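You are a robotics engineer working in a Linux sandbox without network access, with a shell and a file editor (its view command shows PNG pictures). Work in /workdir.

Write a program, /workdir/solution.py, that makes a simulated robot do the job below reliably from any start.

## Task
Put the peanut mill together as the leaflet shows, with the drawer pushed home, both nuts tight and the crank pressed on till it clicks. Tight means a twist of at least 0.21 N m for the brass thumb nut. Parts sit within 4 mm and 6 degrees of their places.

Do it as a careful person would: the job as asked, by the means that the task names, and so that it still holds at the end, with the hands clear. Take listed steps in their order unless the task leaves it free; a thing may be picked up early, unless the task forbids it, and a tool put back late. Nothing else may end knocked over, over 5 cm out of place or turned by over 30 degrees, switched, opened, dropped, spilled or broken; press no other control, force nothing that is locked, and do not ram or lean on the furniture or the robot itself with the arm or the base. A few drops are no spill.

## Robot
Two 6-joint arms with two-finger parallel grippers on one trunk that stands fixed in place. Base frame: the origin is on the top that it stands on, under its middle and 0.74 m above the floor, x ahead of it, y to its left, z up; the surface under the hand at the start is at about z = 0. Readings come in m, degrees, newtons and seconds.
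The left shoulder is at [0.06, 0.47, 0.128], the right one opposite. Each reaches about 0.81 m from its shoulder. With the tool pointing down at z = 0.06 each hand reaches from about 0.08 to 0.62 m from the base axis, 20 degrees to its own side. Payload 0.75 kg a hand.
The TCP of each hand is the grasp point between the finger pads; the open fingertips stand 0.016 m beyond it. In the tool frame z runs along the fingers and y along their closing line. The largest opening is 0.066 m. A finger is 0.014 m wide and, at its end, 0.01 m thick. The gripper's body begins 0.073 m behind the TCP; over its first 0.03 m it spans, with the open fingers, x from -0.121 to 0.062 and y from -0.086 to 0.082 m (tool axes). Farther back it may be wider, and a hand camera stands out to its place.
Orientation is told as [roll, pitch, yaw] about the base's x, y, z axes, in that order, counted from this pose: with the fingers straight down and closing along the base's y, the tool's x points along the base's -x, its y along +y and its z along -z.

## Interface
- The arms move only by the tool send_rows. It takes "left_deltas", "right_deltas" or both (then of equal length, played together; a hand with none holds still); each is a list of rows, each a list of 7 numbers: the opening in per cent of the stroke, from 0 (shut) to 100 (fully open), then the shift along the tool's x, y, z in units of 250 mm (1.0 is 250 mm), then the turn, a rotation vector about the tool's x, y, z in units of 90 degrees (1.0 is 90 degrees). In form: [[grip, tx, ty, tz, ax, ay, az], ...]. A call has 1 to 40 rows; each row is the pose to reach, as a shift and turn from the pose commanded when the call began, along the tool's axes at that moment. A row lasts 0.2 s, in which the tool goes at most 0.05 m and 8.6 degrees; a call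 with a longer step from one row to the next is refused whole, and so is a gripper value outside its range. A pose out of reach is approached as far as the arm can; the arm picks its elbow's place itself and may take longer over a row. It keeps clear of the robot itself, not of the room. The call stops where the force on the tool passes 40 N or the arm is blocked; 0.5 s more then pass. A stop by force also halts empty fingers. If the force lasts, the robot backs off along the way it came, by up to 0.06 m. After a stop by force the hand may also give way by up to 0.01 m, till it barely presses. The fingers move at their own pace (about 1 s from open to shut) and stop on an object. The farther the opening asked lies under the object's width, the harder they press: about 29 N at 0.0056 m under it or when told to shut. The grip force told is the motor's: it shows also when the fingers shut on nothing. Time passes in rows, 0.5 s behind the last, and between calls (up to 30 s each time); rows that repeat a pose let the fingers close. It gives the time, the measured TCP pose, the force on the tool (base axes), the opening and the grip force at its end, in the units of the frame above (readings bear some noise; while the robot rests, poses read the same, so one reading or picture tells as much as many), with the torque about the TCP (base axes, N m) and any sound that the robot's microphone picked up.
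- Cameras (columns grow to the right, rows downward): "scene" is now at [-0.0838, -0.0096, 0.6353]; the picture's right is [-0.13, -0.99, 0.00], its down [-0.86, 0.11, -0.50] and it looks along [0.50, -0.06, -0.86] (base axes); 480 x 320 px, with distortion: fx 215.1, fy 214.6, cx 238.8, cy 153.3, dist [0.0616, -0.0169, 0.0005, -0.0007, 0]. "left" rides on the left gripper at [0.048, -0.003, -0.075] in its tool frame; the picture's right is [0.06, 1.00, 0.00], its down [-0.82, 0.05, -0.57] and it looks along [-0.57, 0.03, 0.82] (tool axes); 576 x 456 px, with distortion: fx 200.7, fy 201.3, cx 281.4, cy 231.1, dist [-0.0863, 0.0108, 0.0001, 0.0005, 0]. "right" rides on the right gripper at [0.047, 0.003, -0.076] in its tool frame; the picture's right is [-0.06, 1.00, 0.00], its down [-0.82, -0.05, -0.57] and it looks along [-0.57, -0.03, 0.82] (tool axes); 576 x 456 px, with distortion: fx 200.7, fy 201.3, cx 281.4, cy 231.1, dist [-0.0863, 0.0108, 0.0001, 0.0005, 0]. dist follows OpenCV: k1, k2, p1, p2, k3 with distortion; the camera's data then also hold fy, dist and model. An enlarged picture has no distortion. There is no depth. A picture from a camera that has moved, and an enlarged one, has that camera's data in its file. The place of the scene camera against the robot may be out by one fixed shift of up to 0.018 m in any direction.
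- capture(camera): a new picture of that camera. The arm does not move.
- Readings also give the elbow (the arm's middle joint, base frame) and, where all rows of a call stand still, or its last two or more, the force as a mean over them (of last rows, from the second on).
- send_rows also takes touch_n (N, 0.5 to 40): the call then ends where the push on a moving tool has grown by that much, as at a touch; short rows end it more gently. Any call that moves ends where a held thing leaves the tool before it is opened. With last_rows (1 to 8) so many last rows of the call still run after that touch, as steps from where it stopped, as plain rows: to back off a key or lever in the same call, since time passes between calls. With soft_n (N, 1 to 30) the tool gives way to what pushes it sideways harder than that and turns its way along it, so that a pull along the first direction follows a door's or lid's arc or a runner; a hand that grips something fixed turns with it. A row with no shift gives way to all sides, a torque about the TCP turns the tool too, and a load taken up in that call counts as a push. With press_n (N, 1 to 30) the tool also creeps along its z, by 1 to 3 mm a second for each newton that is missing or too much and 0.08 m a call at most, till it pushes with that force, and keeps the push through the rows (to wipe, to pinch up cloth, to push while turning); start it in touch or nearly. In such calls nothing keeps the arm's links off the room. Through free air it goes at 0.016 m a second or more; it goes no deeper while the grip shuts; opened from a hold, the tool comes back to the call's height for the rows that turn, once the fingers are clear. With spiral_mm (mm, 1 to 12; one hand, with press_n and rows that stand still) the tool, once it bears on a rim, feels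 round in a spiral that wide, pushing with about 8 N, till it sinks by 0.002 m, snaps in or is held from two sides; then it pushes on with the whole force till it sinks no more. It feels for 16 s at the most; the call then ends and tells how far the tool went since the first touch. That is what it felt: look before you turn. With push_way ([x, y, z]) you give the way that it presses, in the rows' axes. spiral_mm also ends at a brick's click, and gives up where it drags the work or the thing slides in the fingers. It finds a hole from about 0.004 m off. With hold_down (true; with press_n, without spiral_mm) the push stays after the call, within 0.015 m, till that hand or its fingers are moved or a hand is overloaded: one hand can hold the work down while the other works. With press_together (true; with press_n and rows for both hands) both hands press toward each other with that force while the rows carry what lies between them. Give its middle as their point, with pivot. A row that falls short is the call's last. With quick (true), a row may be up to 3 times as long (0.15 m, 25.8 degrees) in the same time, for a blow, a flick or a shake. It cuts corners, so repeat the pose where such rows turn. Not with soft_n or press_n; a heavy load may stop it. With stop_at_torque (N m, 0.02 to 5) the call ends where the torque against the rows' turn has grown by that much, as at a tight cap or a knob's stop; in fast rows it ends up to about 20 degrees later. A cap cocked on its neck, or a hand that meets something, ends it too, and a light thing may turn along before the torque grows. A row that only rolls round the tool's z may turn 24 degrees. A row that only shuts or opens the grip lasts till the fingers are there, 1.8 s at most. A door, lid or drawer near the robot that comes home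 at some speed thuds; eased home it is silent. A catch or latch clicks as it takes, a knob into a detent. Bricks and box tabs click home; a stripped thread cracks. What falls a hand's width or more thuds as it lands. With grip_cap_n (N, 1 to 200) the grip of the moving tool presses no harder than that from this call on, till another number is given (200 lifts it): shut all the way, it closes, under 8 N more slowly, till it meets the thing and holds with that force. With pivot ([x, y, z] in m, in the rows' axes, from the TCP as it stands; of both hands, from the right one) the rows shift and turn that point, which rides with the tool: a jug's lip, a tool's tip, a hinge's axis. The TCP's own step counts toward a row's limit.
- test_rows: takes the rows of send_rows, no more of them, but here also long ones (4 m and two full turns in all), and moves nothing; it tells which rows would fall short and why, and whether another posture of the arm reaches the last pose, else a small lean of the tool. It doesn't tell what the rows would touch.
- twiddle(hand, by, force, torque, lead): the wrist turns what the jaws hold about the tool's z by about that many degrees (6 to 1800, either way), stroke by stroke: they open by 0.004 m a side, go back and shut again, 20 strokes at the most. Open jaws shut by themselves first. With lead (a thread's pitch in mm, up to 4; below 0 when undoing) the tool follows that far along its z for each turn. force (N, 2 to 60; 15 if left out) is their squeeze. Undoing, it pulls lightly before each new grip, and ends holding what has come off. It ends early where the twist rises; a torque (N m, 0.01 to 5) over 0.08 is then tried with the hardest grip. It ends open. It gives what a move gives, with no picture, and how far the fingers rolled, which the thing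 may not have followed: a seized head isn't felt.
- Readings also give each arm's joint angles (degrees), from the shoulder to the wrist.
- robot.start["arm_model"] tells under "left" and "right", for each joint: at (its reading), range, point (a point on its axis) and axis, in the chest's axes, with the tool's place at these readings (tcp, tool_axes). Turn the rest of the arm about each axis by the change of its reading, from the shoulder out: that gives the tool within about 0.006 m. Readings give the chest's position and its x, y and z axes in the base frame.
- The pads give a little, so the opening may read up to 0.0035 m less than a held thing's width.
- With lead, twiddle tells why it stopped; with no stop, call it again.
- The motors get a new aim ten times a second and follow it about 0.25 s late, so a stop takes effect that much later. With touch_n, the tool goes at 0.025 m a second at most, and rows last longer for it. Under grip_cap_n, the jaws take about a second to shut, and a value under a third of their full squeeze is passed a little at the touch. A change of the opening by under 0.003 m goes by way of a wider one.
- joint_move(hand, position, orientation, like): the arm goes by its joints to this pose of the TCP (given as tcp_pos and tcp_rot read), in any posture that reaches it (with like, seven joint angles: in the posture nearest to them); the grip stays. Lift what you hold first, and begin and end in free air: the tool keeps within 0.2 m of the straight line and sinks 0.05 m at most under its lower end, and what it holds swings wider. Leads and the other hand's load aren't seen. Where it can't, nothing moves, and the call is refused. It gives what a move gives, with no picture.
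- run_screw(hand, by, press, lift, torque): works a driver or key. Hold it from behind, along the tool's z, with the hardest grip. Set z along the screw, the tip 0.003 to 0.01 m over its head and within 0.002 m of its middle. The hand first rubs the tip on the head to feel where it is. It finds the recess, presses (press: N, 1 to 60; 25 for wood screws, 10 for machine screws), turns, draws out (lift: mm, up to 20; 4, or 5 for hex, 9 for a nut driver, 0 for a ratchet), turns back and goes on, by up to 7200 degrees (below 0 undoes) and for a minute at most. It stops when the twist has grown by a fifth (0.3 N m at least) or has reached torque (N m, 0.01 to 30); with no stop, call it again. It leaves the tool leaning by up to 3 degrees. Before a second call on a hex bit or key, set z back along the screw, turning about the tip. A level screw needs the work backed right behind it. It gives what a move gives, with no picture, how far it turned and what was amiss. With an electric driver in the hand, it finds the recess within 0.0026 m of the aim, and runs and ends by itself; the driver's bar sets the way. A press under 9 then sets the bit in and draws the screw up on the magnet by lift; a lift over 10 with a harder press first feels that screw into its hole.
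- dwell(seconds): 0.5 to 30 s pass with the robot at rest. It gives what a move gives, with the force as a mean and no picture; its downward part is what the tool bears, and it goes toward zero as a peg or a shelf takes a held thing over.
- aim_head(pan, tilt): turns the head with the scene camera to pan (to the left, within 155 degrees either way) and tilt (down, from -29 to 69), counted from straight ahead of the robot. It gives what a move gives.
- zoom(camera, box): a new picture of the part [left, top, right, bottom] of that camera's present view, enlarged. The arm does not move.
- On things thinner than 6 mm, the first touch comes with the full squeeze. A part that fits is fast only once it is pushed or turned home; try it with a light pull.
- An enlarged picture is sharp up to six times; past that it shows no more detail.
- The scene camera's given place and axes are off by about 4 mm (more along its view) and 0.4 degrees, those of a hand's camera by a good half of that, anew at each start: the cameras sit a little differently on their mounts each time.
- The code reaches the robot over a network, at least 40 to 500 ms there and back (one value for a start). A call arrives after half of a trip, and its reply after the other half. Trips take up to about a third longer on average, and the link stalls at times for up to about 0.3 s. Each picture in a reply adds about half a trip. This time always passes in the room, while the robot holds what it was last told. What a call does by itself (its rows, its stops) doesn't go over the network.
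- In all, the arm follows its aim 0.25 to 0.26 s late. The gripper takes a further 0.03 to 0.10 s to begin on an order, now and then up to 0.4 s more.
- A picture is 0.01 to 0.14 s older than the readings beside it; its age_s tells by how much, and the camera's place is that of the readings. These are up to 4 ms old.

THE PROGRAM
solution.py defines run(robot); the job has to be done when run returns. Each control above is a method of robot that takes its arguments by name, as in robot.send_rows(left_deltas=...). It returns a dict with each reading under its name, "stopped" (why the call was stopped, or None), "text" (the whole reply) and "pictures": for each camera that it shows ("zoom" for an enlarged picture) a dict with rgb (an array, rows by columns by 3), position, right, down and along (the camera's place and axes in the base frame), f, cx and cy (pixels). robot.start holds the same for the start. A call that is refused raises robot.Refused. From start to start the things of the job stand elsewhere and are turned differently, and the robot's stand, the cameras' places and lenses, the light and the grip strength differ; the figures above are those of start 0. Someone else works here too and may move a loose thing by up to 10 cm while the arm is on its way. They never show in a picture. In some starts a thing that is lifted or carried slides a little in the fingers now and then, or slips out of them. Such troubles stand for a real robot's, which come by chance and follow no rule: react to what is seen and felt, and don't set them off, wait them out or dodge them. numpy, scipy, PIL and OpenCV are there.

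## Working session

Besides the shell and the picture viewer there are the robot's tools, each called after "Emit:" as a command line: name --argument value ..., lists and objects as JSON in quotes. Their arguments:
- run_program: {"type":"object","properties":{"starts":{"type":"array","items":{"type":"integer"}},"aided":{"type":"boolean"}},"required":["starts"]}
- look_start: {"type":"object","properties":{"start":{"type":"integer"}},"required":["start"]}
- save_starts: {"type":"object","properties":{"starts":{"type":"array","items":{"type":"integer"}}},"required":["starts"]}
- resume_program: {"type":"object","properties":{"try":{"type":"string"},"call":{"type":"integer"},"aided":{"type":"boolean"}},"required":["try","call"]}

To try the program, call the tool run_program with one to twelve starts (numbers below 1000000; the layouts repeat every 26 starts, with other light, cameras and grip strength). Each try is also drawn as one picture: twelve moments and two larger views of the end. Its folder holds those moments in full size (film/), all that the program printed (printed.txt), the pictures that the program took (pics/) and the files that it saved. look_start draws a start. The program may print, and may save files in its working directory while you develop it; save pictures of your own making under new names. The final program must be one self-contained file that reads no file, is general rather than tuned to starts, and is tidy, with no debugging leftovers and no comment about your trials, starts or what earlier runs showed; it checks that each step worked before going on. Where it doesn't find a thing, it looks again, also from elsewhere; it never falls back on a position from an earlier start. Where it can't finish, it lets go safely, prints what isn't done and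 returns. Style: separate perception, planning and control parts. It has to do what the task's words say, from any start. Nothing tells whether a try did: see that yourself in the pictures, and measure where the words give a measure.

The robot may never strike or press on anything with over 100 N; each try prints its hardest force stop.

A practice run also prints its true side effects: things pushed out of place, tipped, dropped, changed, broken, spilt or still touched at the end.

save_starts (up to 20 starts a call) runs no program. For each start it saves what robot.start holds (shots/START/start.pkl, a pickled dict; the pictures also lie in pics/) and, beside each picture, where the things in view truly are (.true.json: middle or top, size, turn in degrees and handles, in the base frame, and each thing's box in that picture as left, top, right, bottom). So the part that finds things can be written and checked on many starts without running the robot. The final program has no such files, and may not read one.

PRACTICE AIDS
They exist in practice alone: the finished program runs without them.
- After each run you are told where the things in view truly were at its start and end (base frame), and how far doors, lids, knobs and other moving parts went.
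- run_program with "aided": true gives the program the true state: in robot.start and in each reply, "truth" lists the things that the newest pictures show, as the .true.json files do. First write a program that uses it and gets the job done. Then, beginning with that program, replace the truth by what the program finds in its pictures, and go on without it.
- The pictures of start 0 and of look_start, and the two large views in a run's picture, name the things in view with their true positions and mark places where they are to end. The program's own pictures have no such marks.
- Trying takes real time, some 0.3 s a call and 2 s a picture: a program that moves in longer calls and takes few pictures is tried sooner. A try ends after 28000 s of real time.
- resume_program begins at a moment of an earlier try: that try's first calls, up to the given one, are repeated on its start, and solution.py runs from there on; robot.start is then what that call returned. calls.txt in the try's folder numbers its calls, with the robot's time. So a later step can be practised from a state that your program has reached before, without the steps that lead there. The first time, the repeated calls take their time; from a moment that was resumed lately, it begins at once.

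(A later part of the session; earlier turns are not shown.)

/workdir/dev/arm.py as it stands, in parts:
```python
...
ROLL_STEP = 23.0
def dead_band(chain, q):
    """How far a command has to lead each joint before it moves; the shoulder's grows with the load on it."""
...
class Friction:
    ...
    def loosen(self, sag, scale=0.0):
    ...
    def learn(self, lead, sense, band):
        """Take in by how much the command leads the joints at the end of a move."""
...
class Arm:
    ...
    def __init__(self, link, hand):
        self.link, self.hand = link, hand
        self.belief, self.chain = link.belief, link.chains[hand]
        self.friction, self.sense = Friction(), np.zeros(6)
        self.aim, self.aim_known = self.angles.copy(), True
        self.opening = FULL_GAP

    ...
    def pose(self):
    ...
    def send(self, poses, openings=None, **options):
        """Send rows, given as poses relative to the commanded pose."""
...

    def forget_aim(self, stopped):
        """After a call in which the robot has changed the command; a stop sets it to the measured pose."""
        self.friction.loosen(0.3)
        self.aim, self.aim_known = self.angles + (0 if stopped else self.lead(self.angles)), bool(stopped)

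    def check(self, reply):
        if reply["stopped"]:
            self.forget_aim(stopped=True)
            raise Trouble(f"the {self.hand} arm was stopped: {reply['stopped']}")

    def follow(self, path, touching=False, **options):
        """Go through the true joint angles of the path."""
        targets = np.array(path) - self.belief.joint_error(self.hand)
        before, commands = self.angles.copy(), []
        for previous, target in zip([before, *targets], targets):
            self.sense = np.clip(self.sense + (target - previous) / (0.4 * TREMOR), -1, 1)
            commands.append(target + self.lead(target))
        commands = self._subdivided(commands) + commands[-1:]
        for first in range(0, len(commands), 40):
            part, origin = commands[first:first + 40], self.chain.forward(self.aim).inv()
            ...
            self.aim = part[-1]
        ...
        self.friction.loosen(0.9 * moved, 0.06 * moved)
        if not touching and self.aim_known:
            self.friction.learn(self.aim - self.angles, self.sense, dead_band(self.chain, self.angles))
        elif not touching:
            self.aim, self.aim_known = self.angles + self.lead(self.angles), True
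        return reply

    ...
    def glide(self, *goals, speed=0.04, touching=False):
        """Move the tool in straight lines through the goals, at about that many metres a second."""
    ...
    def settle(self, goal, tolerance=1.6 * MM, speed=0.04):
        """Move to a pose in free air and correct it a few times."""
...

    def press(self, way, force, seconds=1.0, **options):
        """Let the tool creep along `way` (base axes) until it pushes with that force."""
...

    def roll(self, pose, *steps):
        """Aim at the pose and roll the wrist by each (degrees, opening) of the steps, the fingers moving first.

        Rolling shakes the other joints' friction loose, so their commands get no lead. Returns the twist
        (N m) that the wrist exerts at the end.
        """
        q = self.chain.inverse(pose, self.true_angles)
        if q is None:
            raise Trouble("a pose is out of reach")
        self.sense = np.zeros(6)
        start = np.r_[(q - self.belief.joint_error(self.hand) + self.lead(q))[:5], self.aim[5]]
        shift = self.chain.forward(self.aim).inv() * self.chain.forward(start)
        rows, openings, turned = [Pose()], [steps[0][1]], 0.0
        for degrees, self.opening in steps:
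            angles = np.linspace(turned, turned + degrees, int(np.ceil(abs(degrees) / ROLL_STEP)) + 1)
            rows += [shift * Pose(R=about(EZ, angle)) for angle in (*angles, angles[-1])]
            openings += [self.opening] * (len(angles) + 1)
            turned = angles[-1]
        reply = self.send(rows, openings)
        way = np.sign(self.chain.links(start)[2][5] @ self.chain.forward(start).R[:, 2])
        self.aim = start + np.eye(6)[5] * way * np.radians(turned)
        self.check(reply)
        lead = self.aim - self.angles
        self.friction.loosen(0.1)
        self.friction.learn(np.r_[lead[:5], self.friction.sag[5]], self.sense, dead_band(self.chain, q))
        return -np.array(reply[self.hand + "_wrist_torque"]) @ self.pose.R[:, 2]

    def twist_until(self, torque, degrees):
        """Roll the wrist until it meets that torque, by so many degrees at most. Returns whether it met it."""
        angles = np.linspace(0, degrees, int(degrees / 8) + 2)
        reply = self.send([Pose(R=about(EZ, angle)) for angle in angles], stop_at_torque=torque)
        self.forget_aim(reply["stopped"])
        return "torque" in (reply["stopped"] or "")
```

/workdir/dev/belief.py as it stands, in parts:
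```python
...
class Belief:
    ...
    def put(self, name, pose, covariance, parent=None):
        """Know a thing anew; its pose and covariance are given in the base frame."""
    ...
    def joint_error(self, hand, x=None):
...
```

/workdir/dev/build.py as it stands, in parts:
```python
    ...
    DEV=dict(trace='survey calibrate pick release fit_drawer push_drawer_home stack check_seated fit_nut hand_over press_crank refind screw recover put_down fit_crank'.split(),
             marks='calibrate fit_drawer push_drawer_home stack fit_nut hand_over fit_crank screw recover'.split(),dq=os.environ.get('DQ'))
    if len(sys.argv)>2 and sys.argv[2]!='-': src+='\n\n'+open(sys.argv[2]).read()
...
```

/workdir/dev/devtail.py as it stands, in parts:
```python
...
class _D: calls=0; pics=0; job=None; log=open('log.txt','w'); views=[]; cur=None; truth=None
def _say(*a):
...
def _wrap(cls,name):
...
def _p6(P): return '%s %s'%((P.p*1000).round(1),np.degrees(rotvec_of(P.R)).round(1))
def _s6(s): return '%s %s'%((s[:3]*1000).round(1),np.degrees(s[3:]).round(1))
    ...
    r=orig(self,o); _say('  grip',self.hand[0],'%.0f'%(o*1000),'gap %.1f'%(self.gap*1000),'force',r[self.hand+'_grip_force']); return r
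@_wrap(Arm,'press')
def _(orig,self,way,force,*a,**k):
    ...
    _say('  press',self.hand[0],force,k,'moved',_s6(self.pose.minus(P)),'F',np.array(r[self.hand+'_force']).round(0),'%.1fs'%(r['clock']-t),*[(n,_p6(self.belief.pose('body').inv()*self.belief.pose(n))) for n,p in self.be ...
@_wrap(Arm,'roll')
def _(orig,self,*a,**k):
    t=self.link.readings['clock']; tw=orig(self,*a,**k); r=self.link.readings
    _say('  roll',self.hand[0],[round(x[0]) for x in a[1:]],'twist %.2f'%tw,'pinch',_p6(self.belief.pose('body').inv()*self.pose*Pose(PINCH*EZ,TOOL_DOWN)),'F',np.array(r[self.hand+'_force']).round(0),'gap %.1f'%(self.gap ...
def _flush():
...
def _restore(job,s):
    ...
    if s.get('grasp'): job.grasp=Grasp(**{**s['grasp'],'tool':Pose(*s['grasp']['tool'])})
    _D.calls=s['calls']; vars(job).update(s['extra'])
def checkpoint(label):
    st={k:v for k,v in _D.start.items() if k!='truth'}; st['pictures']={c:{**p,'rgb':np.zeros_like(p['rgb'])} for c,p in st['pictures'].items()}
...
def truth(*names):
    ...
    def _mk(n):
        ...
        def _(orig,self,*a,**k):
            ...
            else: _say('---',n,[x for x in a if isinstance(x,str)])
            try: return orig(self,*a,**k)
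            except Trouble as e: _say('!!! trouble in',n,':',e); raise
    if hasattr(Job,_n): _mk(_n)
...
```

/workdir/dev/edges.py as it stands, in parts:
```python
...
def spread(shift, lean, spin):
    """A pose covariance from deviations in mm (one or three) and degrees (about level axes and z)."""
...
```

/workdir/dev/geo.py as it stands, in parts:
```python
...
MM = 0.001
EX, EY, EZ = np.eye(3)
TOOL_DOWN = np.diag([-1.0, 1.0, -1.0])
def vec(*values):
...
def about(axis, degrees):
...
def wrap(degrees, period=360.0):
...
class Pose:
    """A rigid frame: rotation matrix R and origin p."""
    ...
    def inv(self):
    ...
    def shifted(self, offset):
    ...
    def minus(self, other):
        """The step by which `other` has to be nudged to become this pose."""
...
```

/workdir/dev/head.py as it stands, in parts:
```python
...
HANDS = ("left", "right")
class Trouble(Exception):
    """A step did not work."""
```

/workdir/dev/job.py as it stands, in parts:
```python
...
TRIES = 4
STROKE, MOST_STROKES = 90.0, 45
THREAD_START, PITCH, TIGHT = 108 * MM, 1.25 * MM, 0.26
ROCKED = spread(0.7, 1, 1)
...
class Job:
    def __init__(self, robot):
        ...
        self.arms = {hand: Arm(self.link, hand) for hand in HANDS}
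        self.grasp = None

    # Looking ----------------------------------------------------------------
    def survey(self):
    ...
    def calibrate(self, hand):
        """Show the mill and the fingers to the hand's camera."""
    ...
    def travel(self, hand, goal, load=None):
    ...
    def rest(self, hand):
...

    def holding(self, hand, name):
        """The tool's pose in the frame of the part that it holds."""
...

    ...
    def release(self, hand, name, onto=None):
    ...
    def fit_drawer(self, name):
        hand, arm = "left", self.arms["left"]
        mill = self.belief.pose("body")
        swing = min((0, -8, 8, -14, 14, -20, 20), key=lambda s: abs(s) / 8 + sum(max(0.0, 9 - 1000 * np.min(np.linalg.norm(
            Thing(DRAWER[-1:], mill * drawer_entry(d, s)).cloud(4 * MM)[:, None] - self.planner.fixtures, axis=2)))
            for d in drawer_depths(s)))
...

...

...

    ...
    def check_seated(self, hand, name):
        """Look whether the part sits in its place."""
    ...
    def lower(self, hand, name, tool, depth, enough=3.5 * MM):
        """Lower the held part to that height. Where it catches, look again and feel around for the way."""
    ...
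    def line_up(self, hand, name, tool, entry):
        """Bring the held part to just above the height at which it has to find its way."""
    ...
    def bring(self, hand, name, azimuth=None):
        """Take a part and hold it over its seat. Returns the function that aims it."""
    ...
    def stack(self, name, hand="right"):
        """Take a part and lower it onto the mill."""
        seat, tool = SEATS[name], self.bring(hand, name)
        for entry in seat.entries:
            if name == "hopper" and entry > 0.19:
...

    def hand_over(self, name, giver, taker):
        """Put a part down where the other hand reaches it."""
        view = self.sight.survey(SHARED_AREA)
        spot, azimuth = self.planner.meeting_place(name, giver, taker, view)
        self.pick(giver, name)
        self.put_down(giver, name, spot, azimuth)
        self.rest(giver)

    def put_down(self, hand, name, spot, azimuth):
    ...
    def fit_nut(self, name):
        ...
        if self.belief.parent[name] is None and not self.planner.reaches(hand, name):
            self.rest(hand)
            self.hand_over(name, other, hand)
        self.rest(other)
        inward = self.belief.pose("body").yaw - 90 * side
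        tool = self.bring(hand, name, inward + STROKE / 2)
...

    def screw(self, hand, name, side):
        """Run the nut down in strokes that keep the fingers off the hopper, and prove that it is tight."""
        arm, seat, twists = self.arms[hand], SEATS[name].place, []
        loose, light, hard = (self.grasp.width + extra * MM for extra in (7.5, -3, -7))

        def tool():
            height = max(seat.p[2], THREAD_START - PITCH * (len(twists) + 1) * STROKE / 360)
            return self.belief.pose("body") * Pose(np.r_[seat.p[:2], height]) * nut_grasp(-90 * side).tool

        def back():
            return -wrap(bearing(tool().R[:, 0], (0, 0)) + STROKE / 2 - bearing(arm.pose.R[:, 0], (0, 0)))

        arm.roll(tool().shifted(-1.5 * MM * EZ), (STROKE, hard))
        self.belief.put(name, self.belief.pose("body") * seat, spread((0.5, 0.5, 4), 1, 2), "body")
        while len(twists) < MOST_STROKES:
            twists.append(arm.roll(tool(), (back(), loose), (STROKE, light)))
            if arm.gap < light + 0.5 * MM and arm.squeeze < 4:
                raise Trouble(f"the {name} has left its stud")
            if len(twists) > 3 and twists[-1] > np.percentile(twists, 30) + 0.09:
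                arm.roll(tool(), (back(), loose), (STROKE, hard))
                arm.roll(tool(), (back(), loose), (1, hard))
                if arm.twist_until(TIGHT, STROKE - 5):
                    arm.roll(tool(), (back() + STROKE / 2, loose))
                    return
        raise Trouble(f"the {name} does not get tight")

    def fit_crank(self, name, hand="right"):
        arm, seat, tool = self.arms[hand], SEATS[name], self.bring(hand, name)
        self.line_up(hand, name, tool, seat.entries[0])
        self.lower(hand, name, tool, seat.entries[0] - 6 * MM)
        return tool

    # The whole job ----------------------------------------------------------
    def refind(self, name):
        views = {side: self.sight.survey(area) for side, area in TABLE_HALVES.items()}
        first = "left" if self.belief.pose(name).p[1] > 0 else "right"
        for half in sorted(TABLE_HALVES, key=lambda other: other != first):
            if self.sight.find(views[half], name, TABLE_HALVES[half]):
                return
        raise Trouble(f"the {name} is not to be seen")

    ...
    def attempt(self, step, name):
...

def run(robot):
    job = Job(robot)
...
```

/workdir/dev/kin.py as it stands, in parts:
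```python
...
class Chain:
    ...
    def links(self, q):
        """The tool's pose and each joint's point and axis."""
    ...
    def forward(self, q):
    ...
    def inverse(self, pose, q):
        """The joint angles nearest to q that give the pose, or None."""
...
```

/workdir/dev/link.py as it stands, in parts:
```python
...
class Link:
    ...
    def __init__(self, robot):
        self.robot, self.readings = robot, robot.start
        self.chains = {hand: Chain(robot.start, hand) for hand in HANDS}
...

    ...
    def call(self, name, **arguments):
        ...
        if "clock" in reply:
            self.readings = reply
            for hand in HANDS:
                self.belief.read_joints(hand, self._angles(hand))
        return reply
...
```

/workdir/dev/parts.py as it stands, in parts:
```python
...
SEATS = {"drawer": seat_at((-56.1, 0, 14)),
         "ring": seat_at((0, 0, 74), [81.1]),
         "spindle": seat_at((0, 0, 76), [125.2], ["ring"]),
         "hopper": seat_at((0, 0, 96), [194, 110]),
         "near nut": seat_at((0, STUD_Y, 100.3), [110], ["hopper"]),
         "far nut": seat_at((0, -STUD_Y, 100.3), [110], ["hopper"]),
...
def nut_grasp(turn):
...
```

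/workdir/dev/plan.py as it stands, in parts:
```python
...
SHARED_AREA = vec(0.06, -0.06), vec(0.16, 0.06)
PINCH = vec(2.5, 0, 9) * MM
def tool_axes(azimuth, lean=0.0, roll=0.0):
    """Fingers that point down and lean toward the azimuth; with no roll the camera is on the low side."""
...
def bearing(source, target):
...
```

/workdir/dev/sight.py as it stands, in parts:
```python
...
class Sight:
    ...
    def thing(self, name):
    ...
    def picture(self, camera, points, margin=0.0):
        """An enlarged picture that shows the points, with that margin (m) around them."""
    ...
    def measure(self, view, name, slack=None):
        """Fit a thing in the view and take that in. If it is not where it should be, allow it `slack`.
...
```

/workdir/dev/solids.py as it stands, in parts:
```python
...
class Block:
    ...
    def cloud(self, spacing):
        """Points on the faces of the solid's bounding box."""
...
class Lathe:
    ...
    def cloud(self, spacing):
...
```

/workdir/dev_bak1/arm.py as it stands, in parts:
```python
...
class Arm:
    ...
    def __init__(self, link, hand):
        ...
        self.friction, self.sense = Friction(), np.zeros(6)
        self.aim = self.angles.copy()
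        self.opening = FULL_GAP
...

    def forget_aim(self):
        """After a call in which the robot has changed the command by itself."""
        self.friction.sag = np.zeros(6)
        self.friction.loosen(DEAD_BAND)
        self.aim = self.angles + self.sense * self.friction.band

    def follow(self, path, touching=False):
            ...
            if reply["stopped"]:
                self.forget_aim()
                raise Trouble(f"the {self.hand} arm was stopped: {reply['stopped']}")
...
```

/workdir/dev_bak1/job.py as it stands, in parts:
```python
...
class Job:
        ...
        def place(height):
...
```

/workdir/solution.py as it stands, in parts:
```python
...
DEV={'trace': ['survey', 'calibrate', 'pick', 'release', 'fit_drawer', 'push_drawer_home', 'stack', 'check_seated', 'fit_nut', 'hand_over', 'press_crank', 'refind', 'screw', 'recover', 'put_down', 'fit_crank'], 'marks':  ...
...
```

View /workdir/runs/022_start1/film.png

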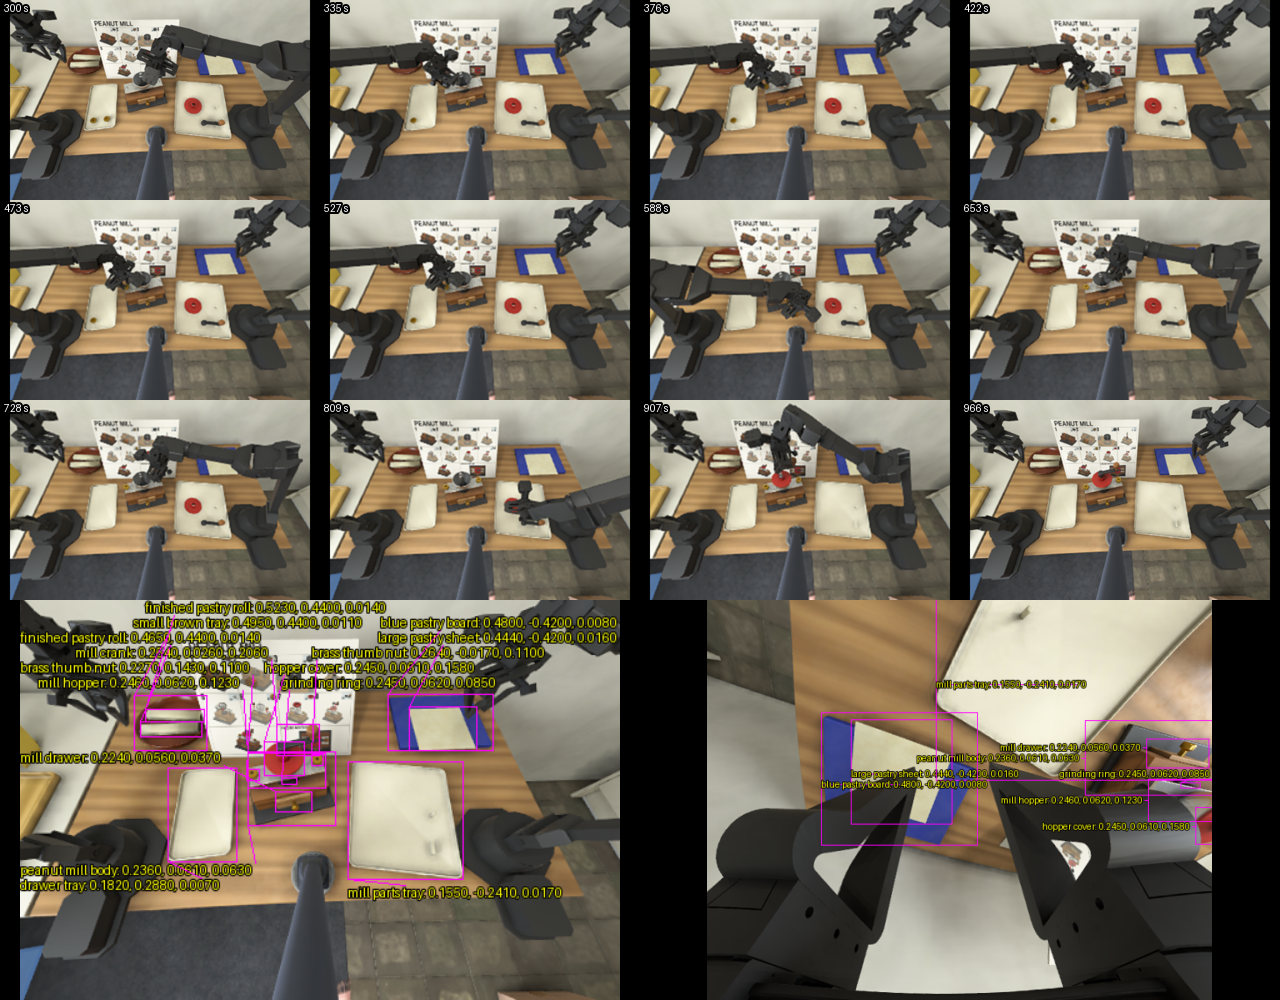

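```bash
cd /workdir && ./lg 022 235 262 190 | grep -v "body OK"; cat runs/022_start1/printed.txt | tail; ls runs/022_start1; grep -n "stop_at" runs/022_start1/log.txt | cut -c1-200; grep -c "" runs/022_start1/calls.txt; sed -n 146,149p runs/022_start1/calls.txt
```

```text
[235 749s] roll r [-86, 90] twist 0.62 pinch [1.5 -80.7 117.1] [0.1 -0.4 46.3] F [-6 -13 4] gap 27.0 13.8 3.5s
[236 753s] roll r [-89, 90] twist 0.31 pinch [0 -82 116.6] [0.1 0.1 44.1] F [-8 -17 1] gap 26.5 30.4 3.8s
[237 756s] roll r [-91, 1] twist 0.16 pinch [2.6 -83.4 116.2] [-0.1 -0.1 133.5] F [-4 -8 7] gap 26.5 30.6 3.2s
[239 763s] roll r [-86, 90] twist 0.94 pinch [3.5 -79.2 118.2] [0.2 -1 46.6] F [-3 -8 4] gap 26.8 14.2 3.5s
[240 766s] roll r [-88, 90] twist 0.40 pinch [1.7 -81.4 117.4] [0.1 -0.3 44.3] F [-6 -15 1] gap 26.6 30.8 3.8s
[241 770s] roll r [-91, 1] twist 0.14 pinch [2.7 -82.2 116.9] [-0.1 -0.5 133] F [-1 -3 8] gap 26.6 30.6 3.5s
[243 777s] roll r [-86, 90] twist 0.78 pinch [2.2 -80.8 117.2] [0.1 -0.6 46] F [-3 -10 3] gap 27.0 14.0 3.9s
[244 781s] roll r [-89, 90] twist 1.28 pinch [2.7 -78.7 117.2] [0 -1.1 46] F [-1 -9 2] gap 27.0 30.9 3.8s
[245 784s] roll r [-89, 1] twist 0.15 pinch [0.9 -81 116.6] [0.2 -0.3 131.4] F [0 -1 7] gap 27.2 30.3 3.9s
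[246 788s] send_rows {'stop_at_torque': 0.26} stopped in row 10 (right hand): the torque grew by the amount asked; the commanded pose is now the measured one 
[247 790s] roll r [-7] twist -0.04 pinch [-3.9 -83.6 115.2] [0.2 0.5 90.1] F [6 10 -0] gap 35.7 2.0 2.4s
[247 790s] --- release ['right', 'far nut', 'body']
[248 792s] grip r 44 gap 43.7 force 0.1
[249 794s] move r 45.0 to [263 -20 169] err [-4.9 -5 4.5] [0 0.7 0.8] F [0 -1 -3] gap 43.7
[249 794s] --- check_seated ['right', 'far nut']
[250 794s] see right far nut OK 0.60/85 0.68/84 moved [0 -0.1 -0.1] [0 0 -0] in mill [0 -82.1 100.2] [0 0 0]
[250 794s] truth {'name': 'brass thumb nut', 'centre': [0.264, -0.017, 0.11], 'yaw': 147.0, 'tilt': 0, 'foot_top_z': [0.101, 0.119]}
[250 794s] truth {'name': 'brass thumb nut', 'centre': [0.227, 0.143, 0.11], 'yaw': -142.0, 'tilt': 0, 'foot_top_z': [0.101, 0.119]}
[250 794s] === checkpoint 250 stack ['cover'] offsets [0.6 0.4 -0.3 -2.1 -0.6 -4.4] [0.3 0.4 -0.3 -1.1 0 -1.7]
[250 794s] --- pick ['right', 'cover']
[251 805s] move r 228.0 to [137 -201 91] err [0.5 -3.2 2.9] [0.5 0.3 0.9] F [0 5 -0] gap 56.2
[252 806s] move r 21.2 to [137 -201 73] err [0.5 0.2 0.5] [0.2 -0.2 -0.1] F [0 1 3] gap 56.2
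[253 806s] see right cover OK 0.92/241 moved [-0.2 0.8 0.3] [0.1 0.1 0.1] in mill [-142.1 -237.4 4.2] [-0.1 0 -12.8]
[254 809s] move r 17.7 to [146 -201 58] err [0 1.2 -0.3] [0.1 -0.1 -0.2] F [0 1 2] gap 56.2
[255 809s] see right cover OK 0.91/231 moved [0 0.2 0.2] [0 0 -0] in mill [-142.1 -237.3 4.3] [-0.1 0 -12.8]
[256 812s] move r 26.6 to [160 -201 35] err [0.1 -0.3 0.2] [0.1 0 -0.1] F [-1 1 2] gap 56.2
[257 814s] grip r 0 gap 28.6 force 30.9
[258 816s] move r 30.0 to [160 -201 64] err [0.2 1 0.2] [-0.1 0.1 -0.3] F [-1 0 -5] gap 28.6 [-141.7 -236.4 34.4] [-0.2 0.1 -13.1]
[259 825s] move r 337.3 to [248 60 260] err [-10 5 -10] [-1.1 1 0.6] F [-4 -7 -4] gap 28.6 [-8.6 7.1 219.9] [-0.2 1.6 58.6]
[260 827s] move r 13.8 to [248 60 242] err [0.1 0.5 2.1] [0.5 0 0.2] F [3 9 2] gap 28.6 [1.1 1.2 214.1] [0.4 -0.4 58.2]
[261 827s] see right hopper OK 0.80/158 moved [0 -0.1 -0.2] [0.1 -0.1 -0] in mill [0.6 -0.3 96.4] [0.2 -0.1 0.3]
[261 827s] see right spindle OK 0.81/24 moved [-0.1 0 0] [0 0 0] in mill [0.7 1 76.1] [0.2 0.3 -92.2]
[261 827s] see right cover OK 0.92/176 moved [-0.2 -0.6 -0.4] [-0.1 0.1 0] in mill [0.5 0.5 213.2] [0.3 -0.1 58.2]
[262 827s] see scene hopper OK 0.88/409 moved [0 0 0.1] [0 0 -0] in mill [0.6 -0.3 96.5] [0.2 -0.1 0.3]
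[262 827s] see scene spindle OK 0.87/44 moved [-0.1 -0.2 0.1] [0 0 -0] in mill [0.6 0.8 76.2] [0.2 0.3 -92.2]
[262 827s] see scene cover OK 0.87/112 moved [0.2 -0.1 0.2] [0 0.1 -0] in mill [0.6 0.3 213.5] [0.4 0 58.2]
calls.txt
ck105.bin
ck120.bin
ck172.bin
ck207.bin
ck250.bin
ck286.bin
ck304.bin
ck321.bin
film
film.png
log.txt
pics
printed.txt
solution.py
v108.jpg
v110.jpg
v116.jpg
v118.jpg
v120.jpg
v172.jpg
v176.jpg
v178.jpg
v184.jpg
v195.jpg
v197.jpg
v203.jpg
v205.jpg
v207.jpg
v250.jpg
v253.jpg
v255.jpg
v261.jpg
v262.jpg
v264.jpg
v265.jpg
v268.jpg
v269.jpg
v271.jpg
v272.jpg
v274.jpg
v275.jpg
v279.jpg
v280.jpg
v282.jpg
v283.jpg
v286.jpg
v289.jpg
v291.jpg
v297.jpg
v298.jpg
v300.jpg
v301.jpg
v303.jpg
v304.jpg
v306.jpg
v307.jpg
v309.jpg
v310.jpg
v312.jpg
v313.jpg
v315.jpg
v316.jpg
v319.jpg
views.pkl
71:[168 532s]     send_rows {'stop_at_torque': 0.26} stopped in row 4 (left hand): the torque grew by the amount asked; the commanded pose is now the measured one 
160:[246 788s]     send_rows {'stop_at_torque': 0.26} stopped in row 10 (right hand): the torque grew by the amount asked; the commanded pose is now the measured one 
321
146 443.5 s send_rows
147 446.7 s send_rows
148 450.9 s send_rows
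149 455.0 s send_rows
```

```bash
cd /workdir && cat > /tmp/tr.py <<'EOF'
def trial(robot):
    job=Job(robot); job.link.call('dwell',seconds=0.5)
    _say(job.link.readings['right_wrist_torque'],job.link.readings['right_joint angles'],job.link.readings['right_finger_gap'])
    pts=job.belief.pose('body')([(x,y,z) for x in(-.08,.08) for y in(-.16,0) for z in (.09,.24)])
    job.sight.picture('scene',pts); job.link.call('capture',camera='right')
    job.travel('left',Pose((0.125,0.11,0.20),tool_axes(-55,25)))
    v=job.sight.picture('left',pts); job.link.call('capture',camera='left')
    truth('nut','hopper')
EOF
python3 dev/build.py dev /tmp/tr.py runs/022_start1/ck207.bin
```

```text
built 1852 lines
```

Emit:
resume_program --try "022_start1" --call 244 --aided true

```text
start 1: the program ran to its end; ended at 785 s after 3 calls; force stops 1, the hardest at 62 N; side effects: ml hopper is still touched; picture: runs/023_start1/film.png
truly, at the start (base frame, m): peanut mill body middle [0.236, 0.06, 0.063], turned -77.0 degrees; mill drawer middle [0.214, 0.291, 0.027], turned -85.0 degrees; grinding ring middle [0.067, -0.158, 0.015], turned -98.0 degrees; grinding spindle middle [0.144, -0.32, 0.063], turned -98.0 degrees; mill hopper middle [0.255, -0.244, 0.032], turned -98.0 degrees; hopper cover middle [0.16, -0.201, 0.017], turned -98.0 degrees; brass thumb nut middle [0.095, 0.313, 0.013], turned -85.0 degrees; brass thumb nut middle [0.1, 0.249, 0.013], turned -85.0 degrees; mill crank middle [0.06, -0.275, 0.031], turned -98.0 degrees; peanut mill leaflet middle [0.453, 0.084, 0.133], turned -90.0 degrees; mill parts tray middle [0.155, -0.241, 0.017], turned -98.0 degrees; large pastry sheet middle [0.444, -0.42, 0.016]; drawer tray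 middle [0.182, 0.288, 0.007], turned -85.0 degrees; blue pastry board middle [0.48, -0.42, 0.008], turned -90.0 degrees
truly, at the end (base frame, m): peanut mill body middle [0.234, 0.06, 0.063], turned -76.0 degrees; mill drawer middle [0.222, 0.056, 0.037], turned -76.0 degrees; grinding ring middle [0.243, 0.062, 0.085], turned -26.0 degrees; grinding spindle middle [0.244, 0.063, 0.135], turned -176.0 degrees; mill hopper middle [0.245, 0.062, 0.124], turned 104.0 degrees; hopper cover middle [0.16, -0.201, 0.017], turned -98.0 degrees; brass thumb nut middle [0.091, 0.307, 0.013], turned -85.0 degrees; brass thumb nut middle [0.224, 0.142, 0.11], turned -140.0 degrees; mill crank middle [0.06, -0.275, 0.031], turned -98.0 degrees; peanut mill leaflet middle [0.463, 0.083, 0.133], turned -93.0 degrees; mill parts tray middle [0.155, -0.241, 0.017], turned -98.0 degrees; drawer tray middle [0.178, 0.284, 0.007], turned -85.0 degrees; finished pastry roll middle [0.465, 0.44, 0.014], turned -87.0 degrees; finished pastry roll middle [0.523, 0.44, 0.014], turned -94.0 degrees; small brown tray middle [0.495, 0.44, 0.011], turned -90.0 degrees
~~~~~~~~~~~~~~~~~^^^^^^^^^^^^^^^^^^
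  File "solution.py", line 1073, in route
    raise Trouble(f"there is no free way for the {hand} hand")
<run_path>.Trouble: there is no free way for the left hand
```

```bash
cd /workdir && cat > /tmp/tr.py <<'EOF'
def trial(robot):
    job=Job(robot)
    for hand,side,other in (('right',-1,'left'),('left',1,'right')):
        arm=job.arms[hand]
        def tool(h,az=0): return job.belief.pose('body')*Pose(vec(0,82*side,h)*MM)*nut_grasp(-90*side+az).tool
        if side<0: job.travel('left',Pose((0.15,0.20,0.22),tool_axes(-60,30)))
        else: job.rest('right')
        arm.opening=35*MM
        job.travel(hand,tool(130))
        v=job.sight.picture(hand,job.sight.thing('hopper').cloud(.02),10*MM); job.sight.measure(v,'body'); job.sight.measure(v,'hopper',ROCKED)
        arm.settle(tool(100.3),1*MM)
        for gap in (27,35):
            for sg in (1,-1):
                arm.roll(tool(100.3),(0.1,gap*MM))
                az=lambda: wrap(bearing((job.belief.pose('body').inv()*arm.pose).R[:,0],(0,0))+90*side)
                arm.roll(tool(100.3),(az()+sg*20,gap*MM))
                r=arm.send([Pose(R=about(EZ,sg*a)) for a in np.arange(0,45,2)],stop_at_torque=0.12); arm.forget_aim(r['stopped'])
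                _say('   RESULT',hand,gap,sg,'az %.1f'%az(),bool(r['stopped']),r[hand+'_wrist_torque'],_p6(job.belief.pose('body').inv()*arm.pose*Pose(PINCH*EZ,TOOL_DOWN)))
                if gap==27:
                    pts=job.belief.pose('body')([(x,y*side,z) for x in(-.05,.05) for y in(.13,0) for z in (.09,.2)])
                    job.sight.picture('scene',pts)
                    if side<0: job.sight.picture('left',pts)
                arm.roll(tool(100.3),(az(),gap*MM))
        arm.glide(tool(150))
        if side<0: pass
EOF
python3 dev/build.py dev /tmp/tr.py runs/014_start1/ck105.bin
```

```text
built 1869 lines
```

Emit:
resume_program --try "014_start1" --call 105 --aided true

```text
start 1: the program ran to its end; ended at 431 s after 56 calls; force stops 0; side effects: none; picture: runs/024_start1/film.png
truly, at the start (base frame, m): peanut mill body middle [0.236, 0.06, 0.063], turned -77.0 degrees; mill drawer middle [0.214, 0.291, 0.027], turned -85.0 degrees; grinding ring middle [0.067, -0.158, 0.015], turned -98.0 degrees; grinding spindle middle [0.144, -0.32, 0.063], turned -98.0 degrees; mill hopper middle [0.255, -0.244, 0.032], turned -98.0 degrees; hopper cover middle [0.16, -0.201, 0.017], turned -98.0 degrees; brass thumb nut middle [0.095, 0.313, 0.013], turned -85.0 degrees; brass thumb nut middle [0.1, 0.249, 0.013], turned -85.0 degrees; mill crank middle [0.06, -0.275, 0.031], turned -98.0 degrees; peanut mill leaflet middle [0.453, 0.084, 0.133], turned -90.0 degrees; mill parts tray middle [0.155, -0.241, 0.017], turned -98.0 degrees; large pastry sheet middle [0.444, -0.42, 0.016]; drawer tray middle [0.182, 0.288, 0.007], turned -85.0 degrees; blue pastry board middle [0.48, -0.42, 0.008], turned -90.0 degrees
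truly, at the end (base frame, m): peanut mill body middle [0.236, 0.06, 0.063], turned -77.0 degrees; mill drawer middle [0.224, 0.055, 0.037], turned -77.0 degrees; grinding ring middle [0.245, 0.061, 0.085], turned -27.0 degrees; grinding spindle middle [0.246, 0.062, 0.135], turned -177.0 degrees; mill hopper middle [0.246, 0.061, 0.124], turned 103.0 degrees; hopper cover middle [0.16, -0.201, 0.017], turned -98.0 degrees; brass thumb nut middle [0.095, 0.313, 0.013], turned -85.0 degrees; brass thumb nut middle [0.1, 0.249, 0.013], turned -85.0 degrees; mill crank middle [0.06, -0.275, 0.031], turned -98.0 degrees; drawer tray middle [0.182, 0.288, 0.007], turned -85.0 degrees; peanut mill leaflet middle [0.453, 0.084, 0.133], turned -90.0 degrees; large pastry sheet middle [0.444, -0.42, 0.016]; mill parts tray middle [0.155, -0.241, 0.017], turned -98.0 degrees; blue pastry board middle [0.48, -0.42, 0.008], turned -90.0 degrees; finished pastry roll middle [0.465, 0.44, 0.014], turned -87.0 degrees; small brown tray middle [0.495, 0.44, 0.011], turned -90.0 degrees
```

```bash
cd /workdir && ./lg 024 105 400 190 | grep "RESULT\|see \|move"; ls runs/024_start1/pics
```

```text
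[106 311s] move l 251.0 to [150 200 238] err [1.8 0.8 -4.3] [1.1 -0.7 0.3] F [1 3 -1] gap 65.4
[107 312s] move l 13.8 to [150 200 220] err [0.6 -0.9 3.2] [-0.6 -0.4 0.3] F [0 -4 2] gap 65.4
[108 317s] move r 351.5 to [266 -18 172] err [5.4 -1.2 -7.7] [-1.3 -0.1 -0.7] F [-4 -8 -3] gap 34.5
[109 318s] move r 11.7 to [266 -18 154] err [-1.3 1.3 0.6] [-0.1 -0.2 0] F [4 9 2] gap 34.5
[110 318s] see right body OK 0.82/254 moved [-0.2 0.3 -0.4] [0 0 0]
[110 318s] see right hopper OK 0.75/232 moved [-0.3 -0.2 -0.3] [0 0.1 0.1] in mill [0.6 -0.4 96.4] [0.2 -0.1 0.1]
[111 323s] move r 30.9 to [266 -18 124] err [-1.9 1.2 -3.3] [0.2 -0.1 0.3] F [0 2 2] gap 34.5
[112 324s] move r 4.0 to [266 -18 124] err [-0.8 -0.4 -2.5] [-0.2 0 0.2] F [-2 -4 -2] gap 34.5
[113 325s] move r 2.7 to [266 -18 124] err [-0.5 -0.6 -0.6] [-0.2 0.2 0.1] F [-1 -3 -2] gap 34.5
[116 334s] RESULT right 27 1 az -63.5 False [0.09, -0.01, 0.25] [-1 -84.4 115.3] [-0.4 0.4 26.5]
[122 345s] RESULT right 27 -1 az 63.3 False [-0.04, 0.06, -0.15] [6.1 -84.7 118.4] [-0.9 -0.5 153.3]
[128 353s] RESULT right 35 1 az -46.9 True [0.08, 0.07, 0.01] [-4.3 -81 115.1] [-0.1 0.3 43.1]
[132 365s] RESULT right 35 -1 az 63.1 False [-0.06, 0.04, -0.12] [5 -86.9 117.6] [-0.4 -0.2 153.1]
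[134 370s] move r 47.2 to [266 -18 174] err [-1.9 0.7 2.8] [0.3 -0.2 0.5] F [-3 -6 -2] gap 34.4
[135 375s] move r 353.6 to [300 -360 258] err [-6.7 -0.9 -3.4] [0.7 0.3 -0.1] F [4 2 2] gap 34.4
[136 376s] move r 16.1 to [300 -360 240] err [0.5 -0.4 -0.1] [0.2 -0.2 -0.2] F [0 0 3] gap 34.4
[137 379s] move l 110.9 to [230 141 172] err [0.2 -2.6 4.1] [-0.3 0.5 0.1] F [-3 5 -2] gap 34.6
[138 380s] move l 22.2 to [230 141 154] err [0 0.8 -0.8] [-0.2 0.1 -0.1] F [0 0 2] gap 34.6
[139 380s] see left body OK 0.80/214 moved [0.5 0.5 -0] [0 0 0.1]
[139 380s] see left hopper OK 0.53/232 0.90/234 moved [-0.1 1.7 0.2] [-0.6 0 0.1] in mill [0.8 1 96.4] [-0.2 0.1 0.2]
[140 385s] move l 28.9 to [230 142 124] err [0.6 0.8 -1.6] [0.2 -0.2 -0.1] F [0 0 2] gap 34.6
[141 386s] move l 1.9 to [230 142 124] err [-0.6 0.5 -1.7] [0.2 0.2 0.3] F [-1 2 -3] gap 34.6
[142 387s] move l 1.8 to [230 142 124] err [-0.1 0.3 -0.3] [0 -0.1 -0.2] F [1 -2 -2] gap 34.6
[145 396s] RESULT left 27 1 az -63.0 False [-0.18, -0.03, 0.13] [5.9 84.1 115.2] [0.4 0 -153]
[150 406s] RESULT left 27 -1 az 54.3 True [-0.16, -0.03, 0.02] [-7.5 82.5 115.7] [0.2 0.6 -35.7]
[155 417s] RESULT left 35 1 az -63.0 False [-0.06, -0.03, 0.12] [7.4 87.4 115] [0.2 0.7 -153]
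[159 426s] RESULT left 35 -1 az 50.3 True [-0.13, -0.07, -0.02] [-7.1 82.8 116.8] [0.1 0.5 -39.7]
[161 431s] move l 48.3 to [230 141 174] err [2.8 2.8 -0.7] [0.1 0.3 -0.7] F [0 -1 -2] gap 34.4
137_zoom.json
137_zoom.png
145_zoom.json
145_zoom.png
146_zoom.json
146_zoom.png
151_zoom.json
151_zoom.png
152_zoom.json
152_zoom.png
169_zoom.json
169_zoom.png
177_zoom.json
177_zoom.png
182_zoom.json
182_zoom.png
```

```bash
cd /workdir/runs/024_start1/pics && python3 /workdir/mont.py /tmp/m.png 2 1.2 145_zoom.png 146_zoom.png 151_zoom.png 152_zoom.png
```

```text
(no output)
```

View /tmp/m.png

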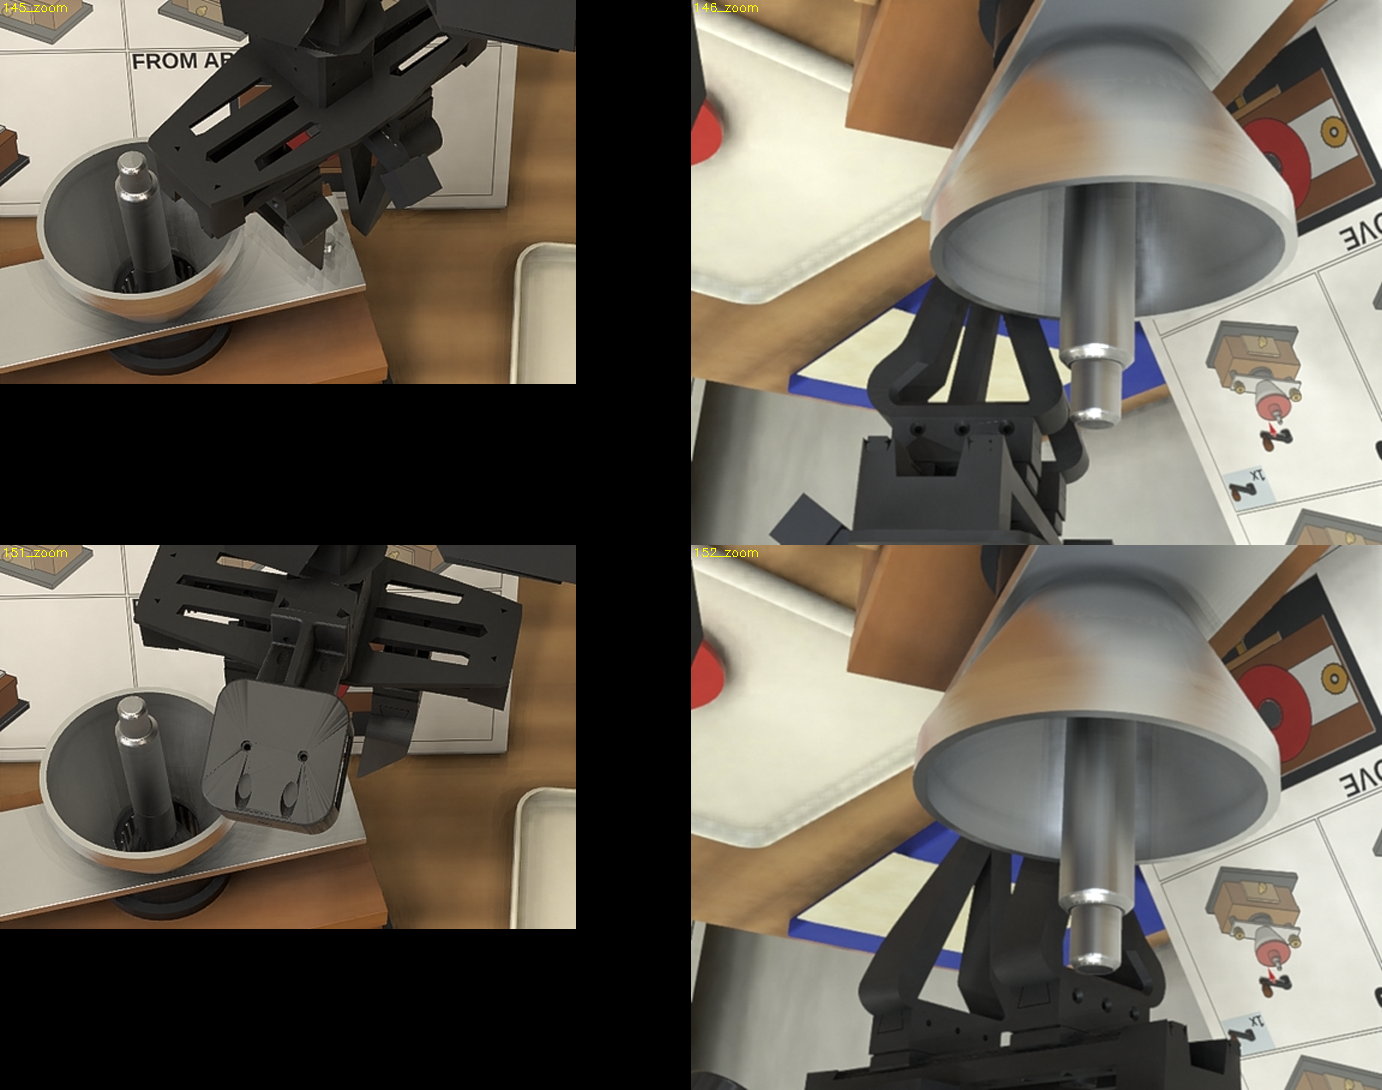

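```bash
cd /workdir && cp -r dev dev_bak2 && python3 - <<'EOF'
import re
p='dev/arm.py'; s=open(p).read()
a=s.index('    def press(self'); b=s.index('    def roll(self')
s=s[:a]+s[b:]
a=s.index('    def roll(self')
s=s[:a]+'''    def roll(self, pose, *steps):
        """Aim at the pose and roll the wrist by each (degrees, opening) of the steps, the fingers moving first.

        Rolling shakes the other joints' friction loose, so their commands get no lead.
        """
        q = self.chain.inverse(pose, self.true_angles)
        if q is None:
            raise Trouble("a pose is out of reach")
        self.sense, free = np.zeros(6), steps[-1][1] > self.gap or len(steps) > 1
        start = np.r_[(q - self.belief.joint_error(self.hand) + self.lead(q))[:5], self.aim[5]]
        shift = self.chain.forward(self.aim).inv() * self.chain.forward(start)
        rows, openings, turned = [Pose()], [steps[0][1]], 0.0
        for degrees, self.opening in steps:
            angles = np.linspace(turned, turned + degrees, int(np.ceil(abs(degrees) / ROLL_STEP)) + 1)
            rows += [shift * Pose(R=about(EZ, angle)) for angle in (*angles, angles[-1])]
            openings += [self.opening] * (len(angles) + 1)
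            turned = angles[-1]
        reply = self.send(rows, openings)
        way = np.sign(self.chain.links(start)[2][5] @ self.chain.forward(start).R[:, 2])
        self.aim = start + np.eye(6)[5] * way * np.radians(turned)
        self.check(reply)
        if free:
            lead = np.r_[(self.aim - self.angles)[:5], self.friction.sag[5]]
            self.friction.loosen(0.1)
            self.friction.learn(lead, self.sense, dead_band(self.chain, q))

    def twist_until(self, torque, degrees):
        """Shut the fingers and roll the wrist, by so many degrees at most. Returns whether it met that torque."""
        angles, self.opening = np.linspace(0, degrees, int(degrees / 7) + 2), 0.0
        reply = self.send([Pose(R=about(EZ, angle)) for angle in (0, *angles)], stop_at_torque=torque)
        if reply["stopped"]:
            self.forget_aim()
        else:
            self.aim = self.chain.inverse(self.chain.forward(self.aim) * Pose(R=about(EZ, degrees)), self.angles)
        return "torque" in (reply["stopped"] or "")
'''
s=s.replace('''    def forget_aim(self, stopped):
        """After a call in which the robot has changed the command; a stop sets it to the measured pose."""
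        self.friction.loosen(0.3)
        self.aim, self.aim_known = self.angles + (0 if stopped else self.lead(self.angles)), bool(stopped)
''','''    def forget_aim(self):
        """A stop sets the command to the measured pose."""
        self.friction.loosen(0.3)
        self.aim = self.angles.copy()
''').replace("self.forget_aim(stopped=True)","self.forget_aim()").replace("self.aim, self.aim_known = self.angles.copy(), True","self.aim = self.angles.copy()")
s=s.replace('''        if not touching and self.aim_known:
            self.friction.learn(self.aim - self.angles, self.sense, dead_band(self.chain, self.angles))
        elif not touching:
            self.aim, self.aim_known = self.angles + self.lead(self.angles), True
''','''        if not touching:
            self.friction.learn(self.aim - self.angles, self.sense, dead_band(self.chain, self.angles))
''')
open(p,'w').write(s)

p='dev/link.py'; s=open(p).read()
s=s.replace("self.robot, self.readings = robot, robot.start","self.robot, self.readings, self.sounds = robot, robot.start, \"\"")
s=s.replace('''            self.readings = reply
''','''            self.readings = reply
            self.sounds += "".join(line for line in reply["text"].splitlines() if line.startswith("heard"))
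''')
open(p,'w').write(s)

p='dev/job.py'; s=open(p).read()
s=s.replace("STROKE, MOST_STROKES = 90.0, 45","STROKE, FREE_STROKES, MOST_STROKES = 64.0, 34, 70")
a=s.index('    def screw(self'); b=s.index('    # The whole job')
s=s[:a]+'''    def screw(self, hand, name, side):
        """Run the nut down in strokes that keep the fingers off the hopper, and prove that it is tight."""
        arm, seat = self.arms[hand], SEATS[name].place
        loose, light = self.grasp.width + 7 * MM, self.grasp.width - 3 * MM

        def tool(strokes):
            height = max(seat.p[2], THREAD_START - PITCH * strokes * STROKE / 360)
            return self.belief.pose("body") * Pose(np.r_[seat.p[:2], height]) * nut_grasp(-90 * side).tool

        def back(azimuth=STROKE / 2):
            return -wrap(bearing(tool(0).R[:, 0], (0, 0)) + azimuth - bearing(arm.pose.R[:, 0], (0, 0))), loose

        arm.roll(tool(0).shifted(-1.5 * MM * EZ), (STROKE, 0.0))
        self.belief.put(name, self.belief.pose("body") * seat, spread((0.5, 0.5, 4), 1, 2), "body")
        for strokes in range(1, FREE_STROKES, 3):
            arm.roll(tool(strokes + 1), back(), *[(STROKE, light), (-STROKE, loose)] * 3)
        proofs = 0
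        for _ in range(FREE_STROKES, MOST_STROKES):
            proofs = proofs + 1 if arm.twist_until(TIGHT, STROKE) else 0
            if arm.gap < light - 2 * MM:
                raise Trouble(f"the {name} has left its stud")
            arm.roll(tool(FREE_STROKES), back(STROKE / 2 if proofs < 2 else 0))
            if proofs == 2:
                return
        raise Trouble(f"the {name} does not get tight")

    def fit_crank(self, name):
        hand, seat = "right", SEATS[name]
        self.use(hand)
        tool = self.bring(hand, name)
        self.line_up(hand, name, tool, seat.entries[0])
        self.link.sounds = ""
        self.lower(hand, name, tool, seat.entries[0] - 6 * MM)
        for beyond in vec(-2, 2, 5, 8, 12, 16) * MM:
            self.arms[hand].glide(tool(seat.place.p[2] - beyond), speed=0.015, touching=True)
            if "snap" in self.link.sounds or "click" in self.link.sounds:
                break
        else:
            raise Trouble("the crank does not click")
        self.arms[hand].glide(tool(self.height(name) + 0.5 * MM), speed=0.015, touching=True)
        self.release(hand, name, "body")
        self.check_seated(hand, name)

'''+s[b:]
s=s.replace('''        self.grasp = None

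''','''        self.grasp, self.calibrated = None, set()

''',1)
s=s.replace('''    def holding(self, hand, name):''','''    def use(self, hand):
        """Get the other hand out of the way, and this one ready for work."""
        self.rest(HANDS[hand == "left"])
        if hand not in self.calibrated:
            self.calibrate(hand)
            self.calibrated.add(hand)

    def holding(self, hand, name):''')
s=s.replace('''        hand, arm = "left", self.arms["left"]
        mill = self.belief.pose("body")
        swing''','''        hand, arm = "left", self.arms["left"]
        self.use(hand)
        mill = self.belief.pose("body")
        swing''')
s=s.replace('''        seat, tool = SEATS[name], self.bring(hand, name)
''','''        self.use(hand)
        seat, tool = SEATS[name], self.bring(hand, name)
''')
s=s.replace('''            self.rest(hand)
            self.hand_over(name, other, hand)
        self.rest(other)
''','''            self.hand_over(name, other, hand)
        self.use(hand)
''')
s=s.replace('''        view = self.sight.survey(SHARED_AREA)
''','''        self.use(giver)
        view = self.sight.survey(SHARED_AREA)
''').replace('''        self.put_down(giver, name, spot, azimuth)
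        self.rest(giver)
''','''        self.put_down(giver, name, spot, azimuth)
''')
a=s.index('def run(robot)')
s=s[:a].rstrip('\n')+'''

    def assemble(self):
        self.survey()
        for step, name in ((self.fit_drawer, "drawer"), (self.stack, "ring"), (self.stack, "spindle"),
                           (self.stack, "hopper"), (self.fit_nut, "near nut"), (self.fit_nut, "far nut"),
                           (self.stack, "cover"), (self.fit_crank, "crank")):
            self.attempt(step, name)
        self.rest("right")


def run(robot):
    Job(robot).assemble()
'''
open(p,'w').write(s)

p='dev/devtail.py'; s=open(p).read()
a=s.index("@_wrap(Arm,'press')"); b=s.index("@_wrap(Arm,'roll')")
s=s[:a]+'''@_wrap(Arm,'twist_until')
def _(orig,self,*a,**k):
    P=self.pose; ok=orig(self,*a,**k); r=self.link.readings
    _say('  twist',self.hand[0],ok,'turned',_s6(self.pose.minus(P)),'torque',r[self.hand+'_wrist_torque'],'gap %.1f'%(self.gap*1000),r[self.hand+'_grip_force']); _nuts(self); return ok
def _nuts(arm):
    if DEV.get('nuts'):
        arm.link.call('capture',camera=arm.hand); _say('      nut',[(t['yaw'],t['tilt'],t['foot_top_z'][0]) for t in _D.truth if 'thumb' in t['name'] and np.linalg.norm(t['centre']-arm.pose.p)<.04])
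'''+s[b:]
s=s.replace("'twist %.2f'%tw,","").replace("'%.1fs'%(r['clock']-t)); return tw","'%.1fs'%(r['clock']-t)); _nuts(self)")
s=s.replace('''            try: return orig(self,*a,**k)
            except Trouble''','''            if n=='recover' and _D.truth:
                self.link.call('capture',camera='scene'); truth('mill','ring','spindle','hopper','nut')
            try: return orig(self,*a,**k)
            except Trouble''')
s=s.replace("""    _D.calls=s['calls']; vars(job).update(s['extra'])""","""    _D.calls=s['calls']; vars(job).update(s['extra'])
    if 'calibrated' not in s['extra']: job.calibrated=set(HANDS)""")
open(p,'w').write(s)
p='dev/build.py'; s=open(p).read()
s=s.replace("dq=os.environ.get('DQ')","dq=os.environ.get('DQ'),nuts=os.environ.get('NUTS')")
open(p,'w').write(s)
EOF
cat > /tmp/tr.py <<'EOF'
def trial(robot):
    job=Job(robot)
    for n in ('near nut','far nut'):
        job.attempt(job.fit_nut,n); truth('nut')
EOF
NUTS=1 python3 dev/build.py dev /tmp/tr.py runs/014_start1/ck105.bin
```

```text
built 1873 lines
```

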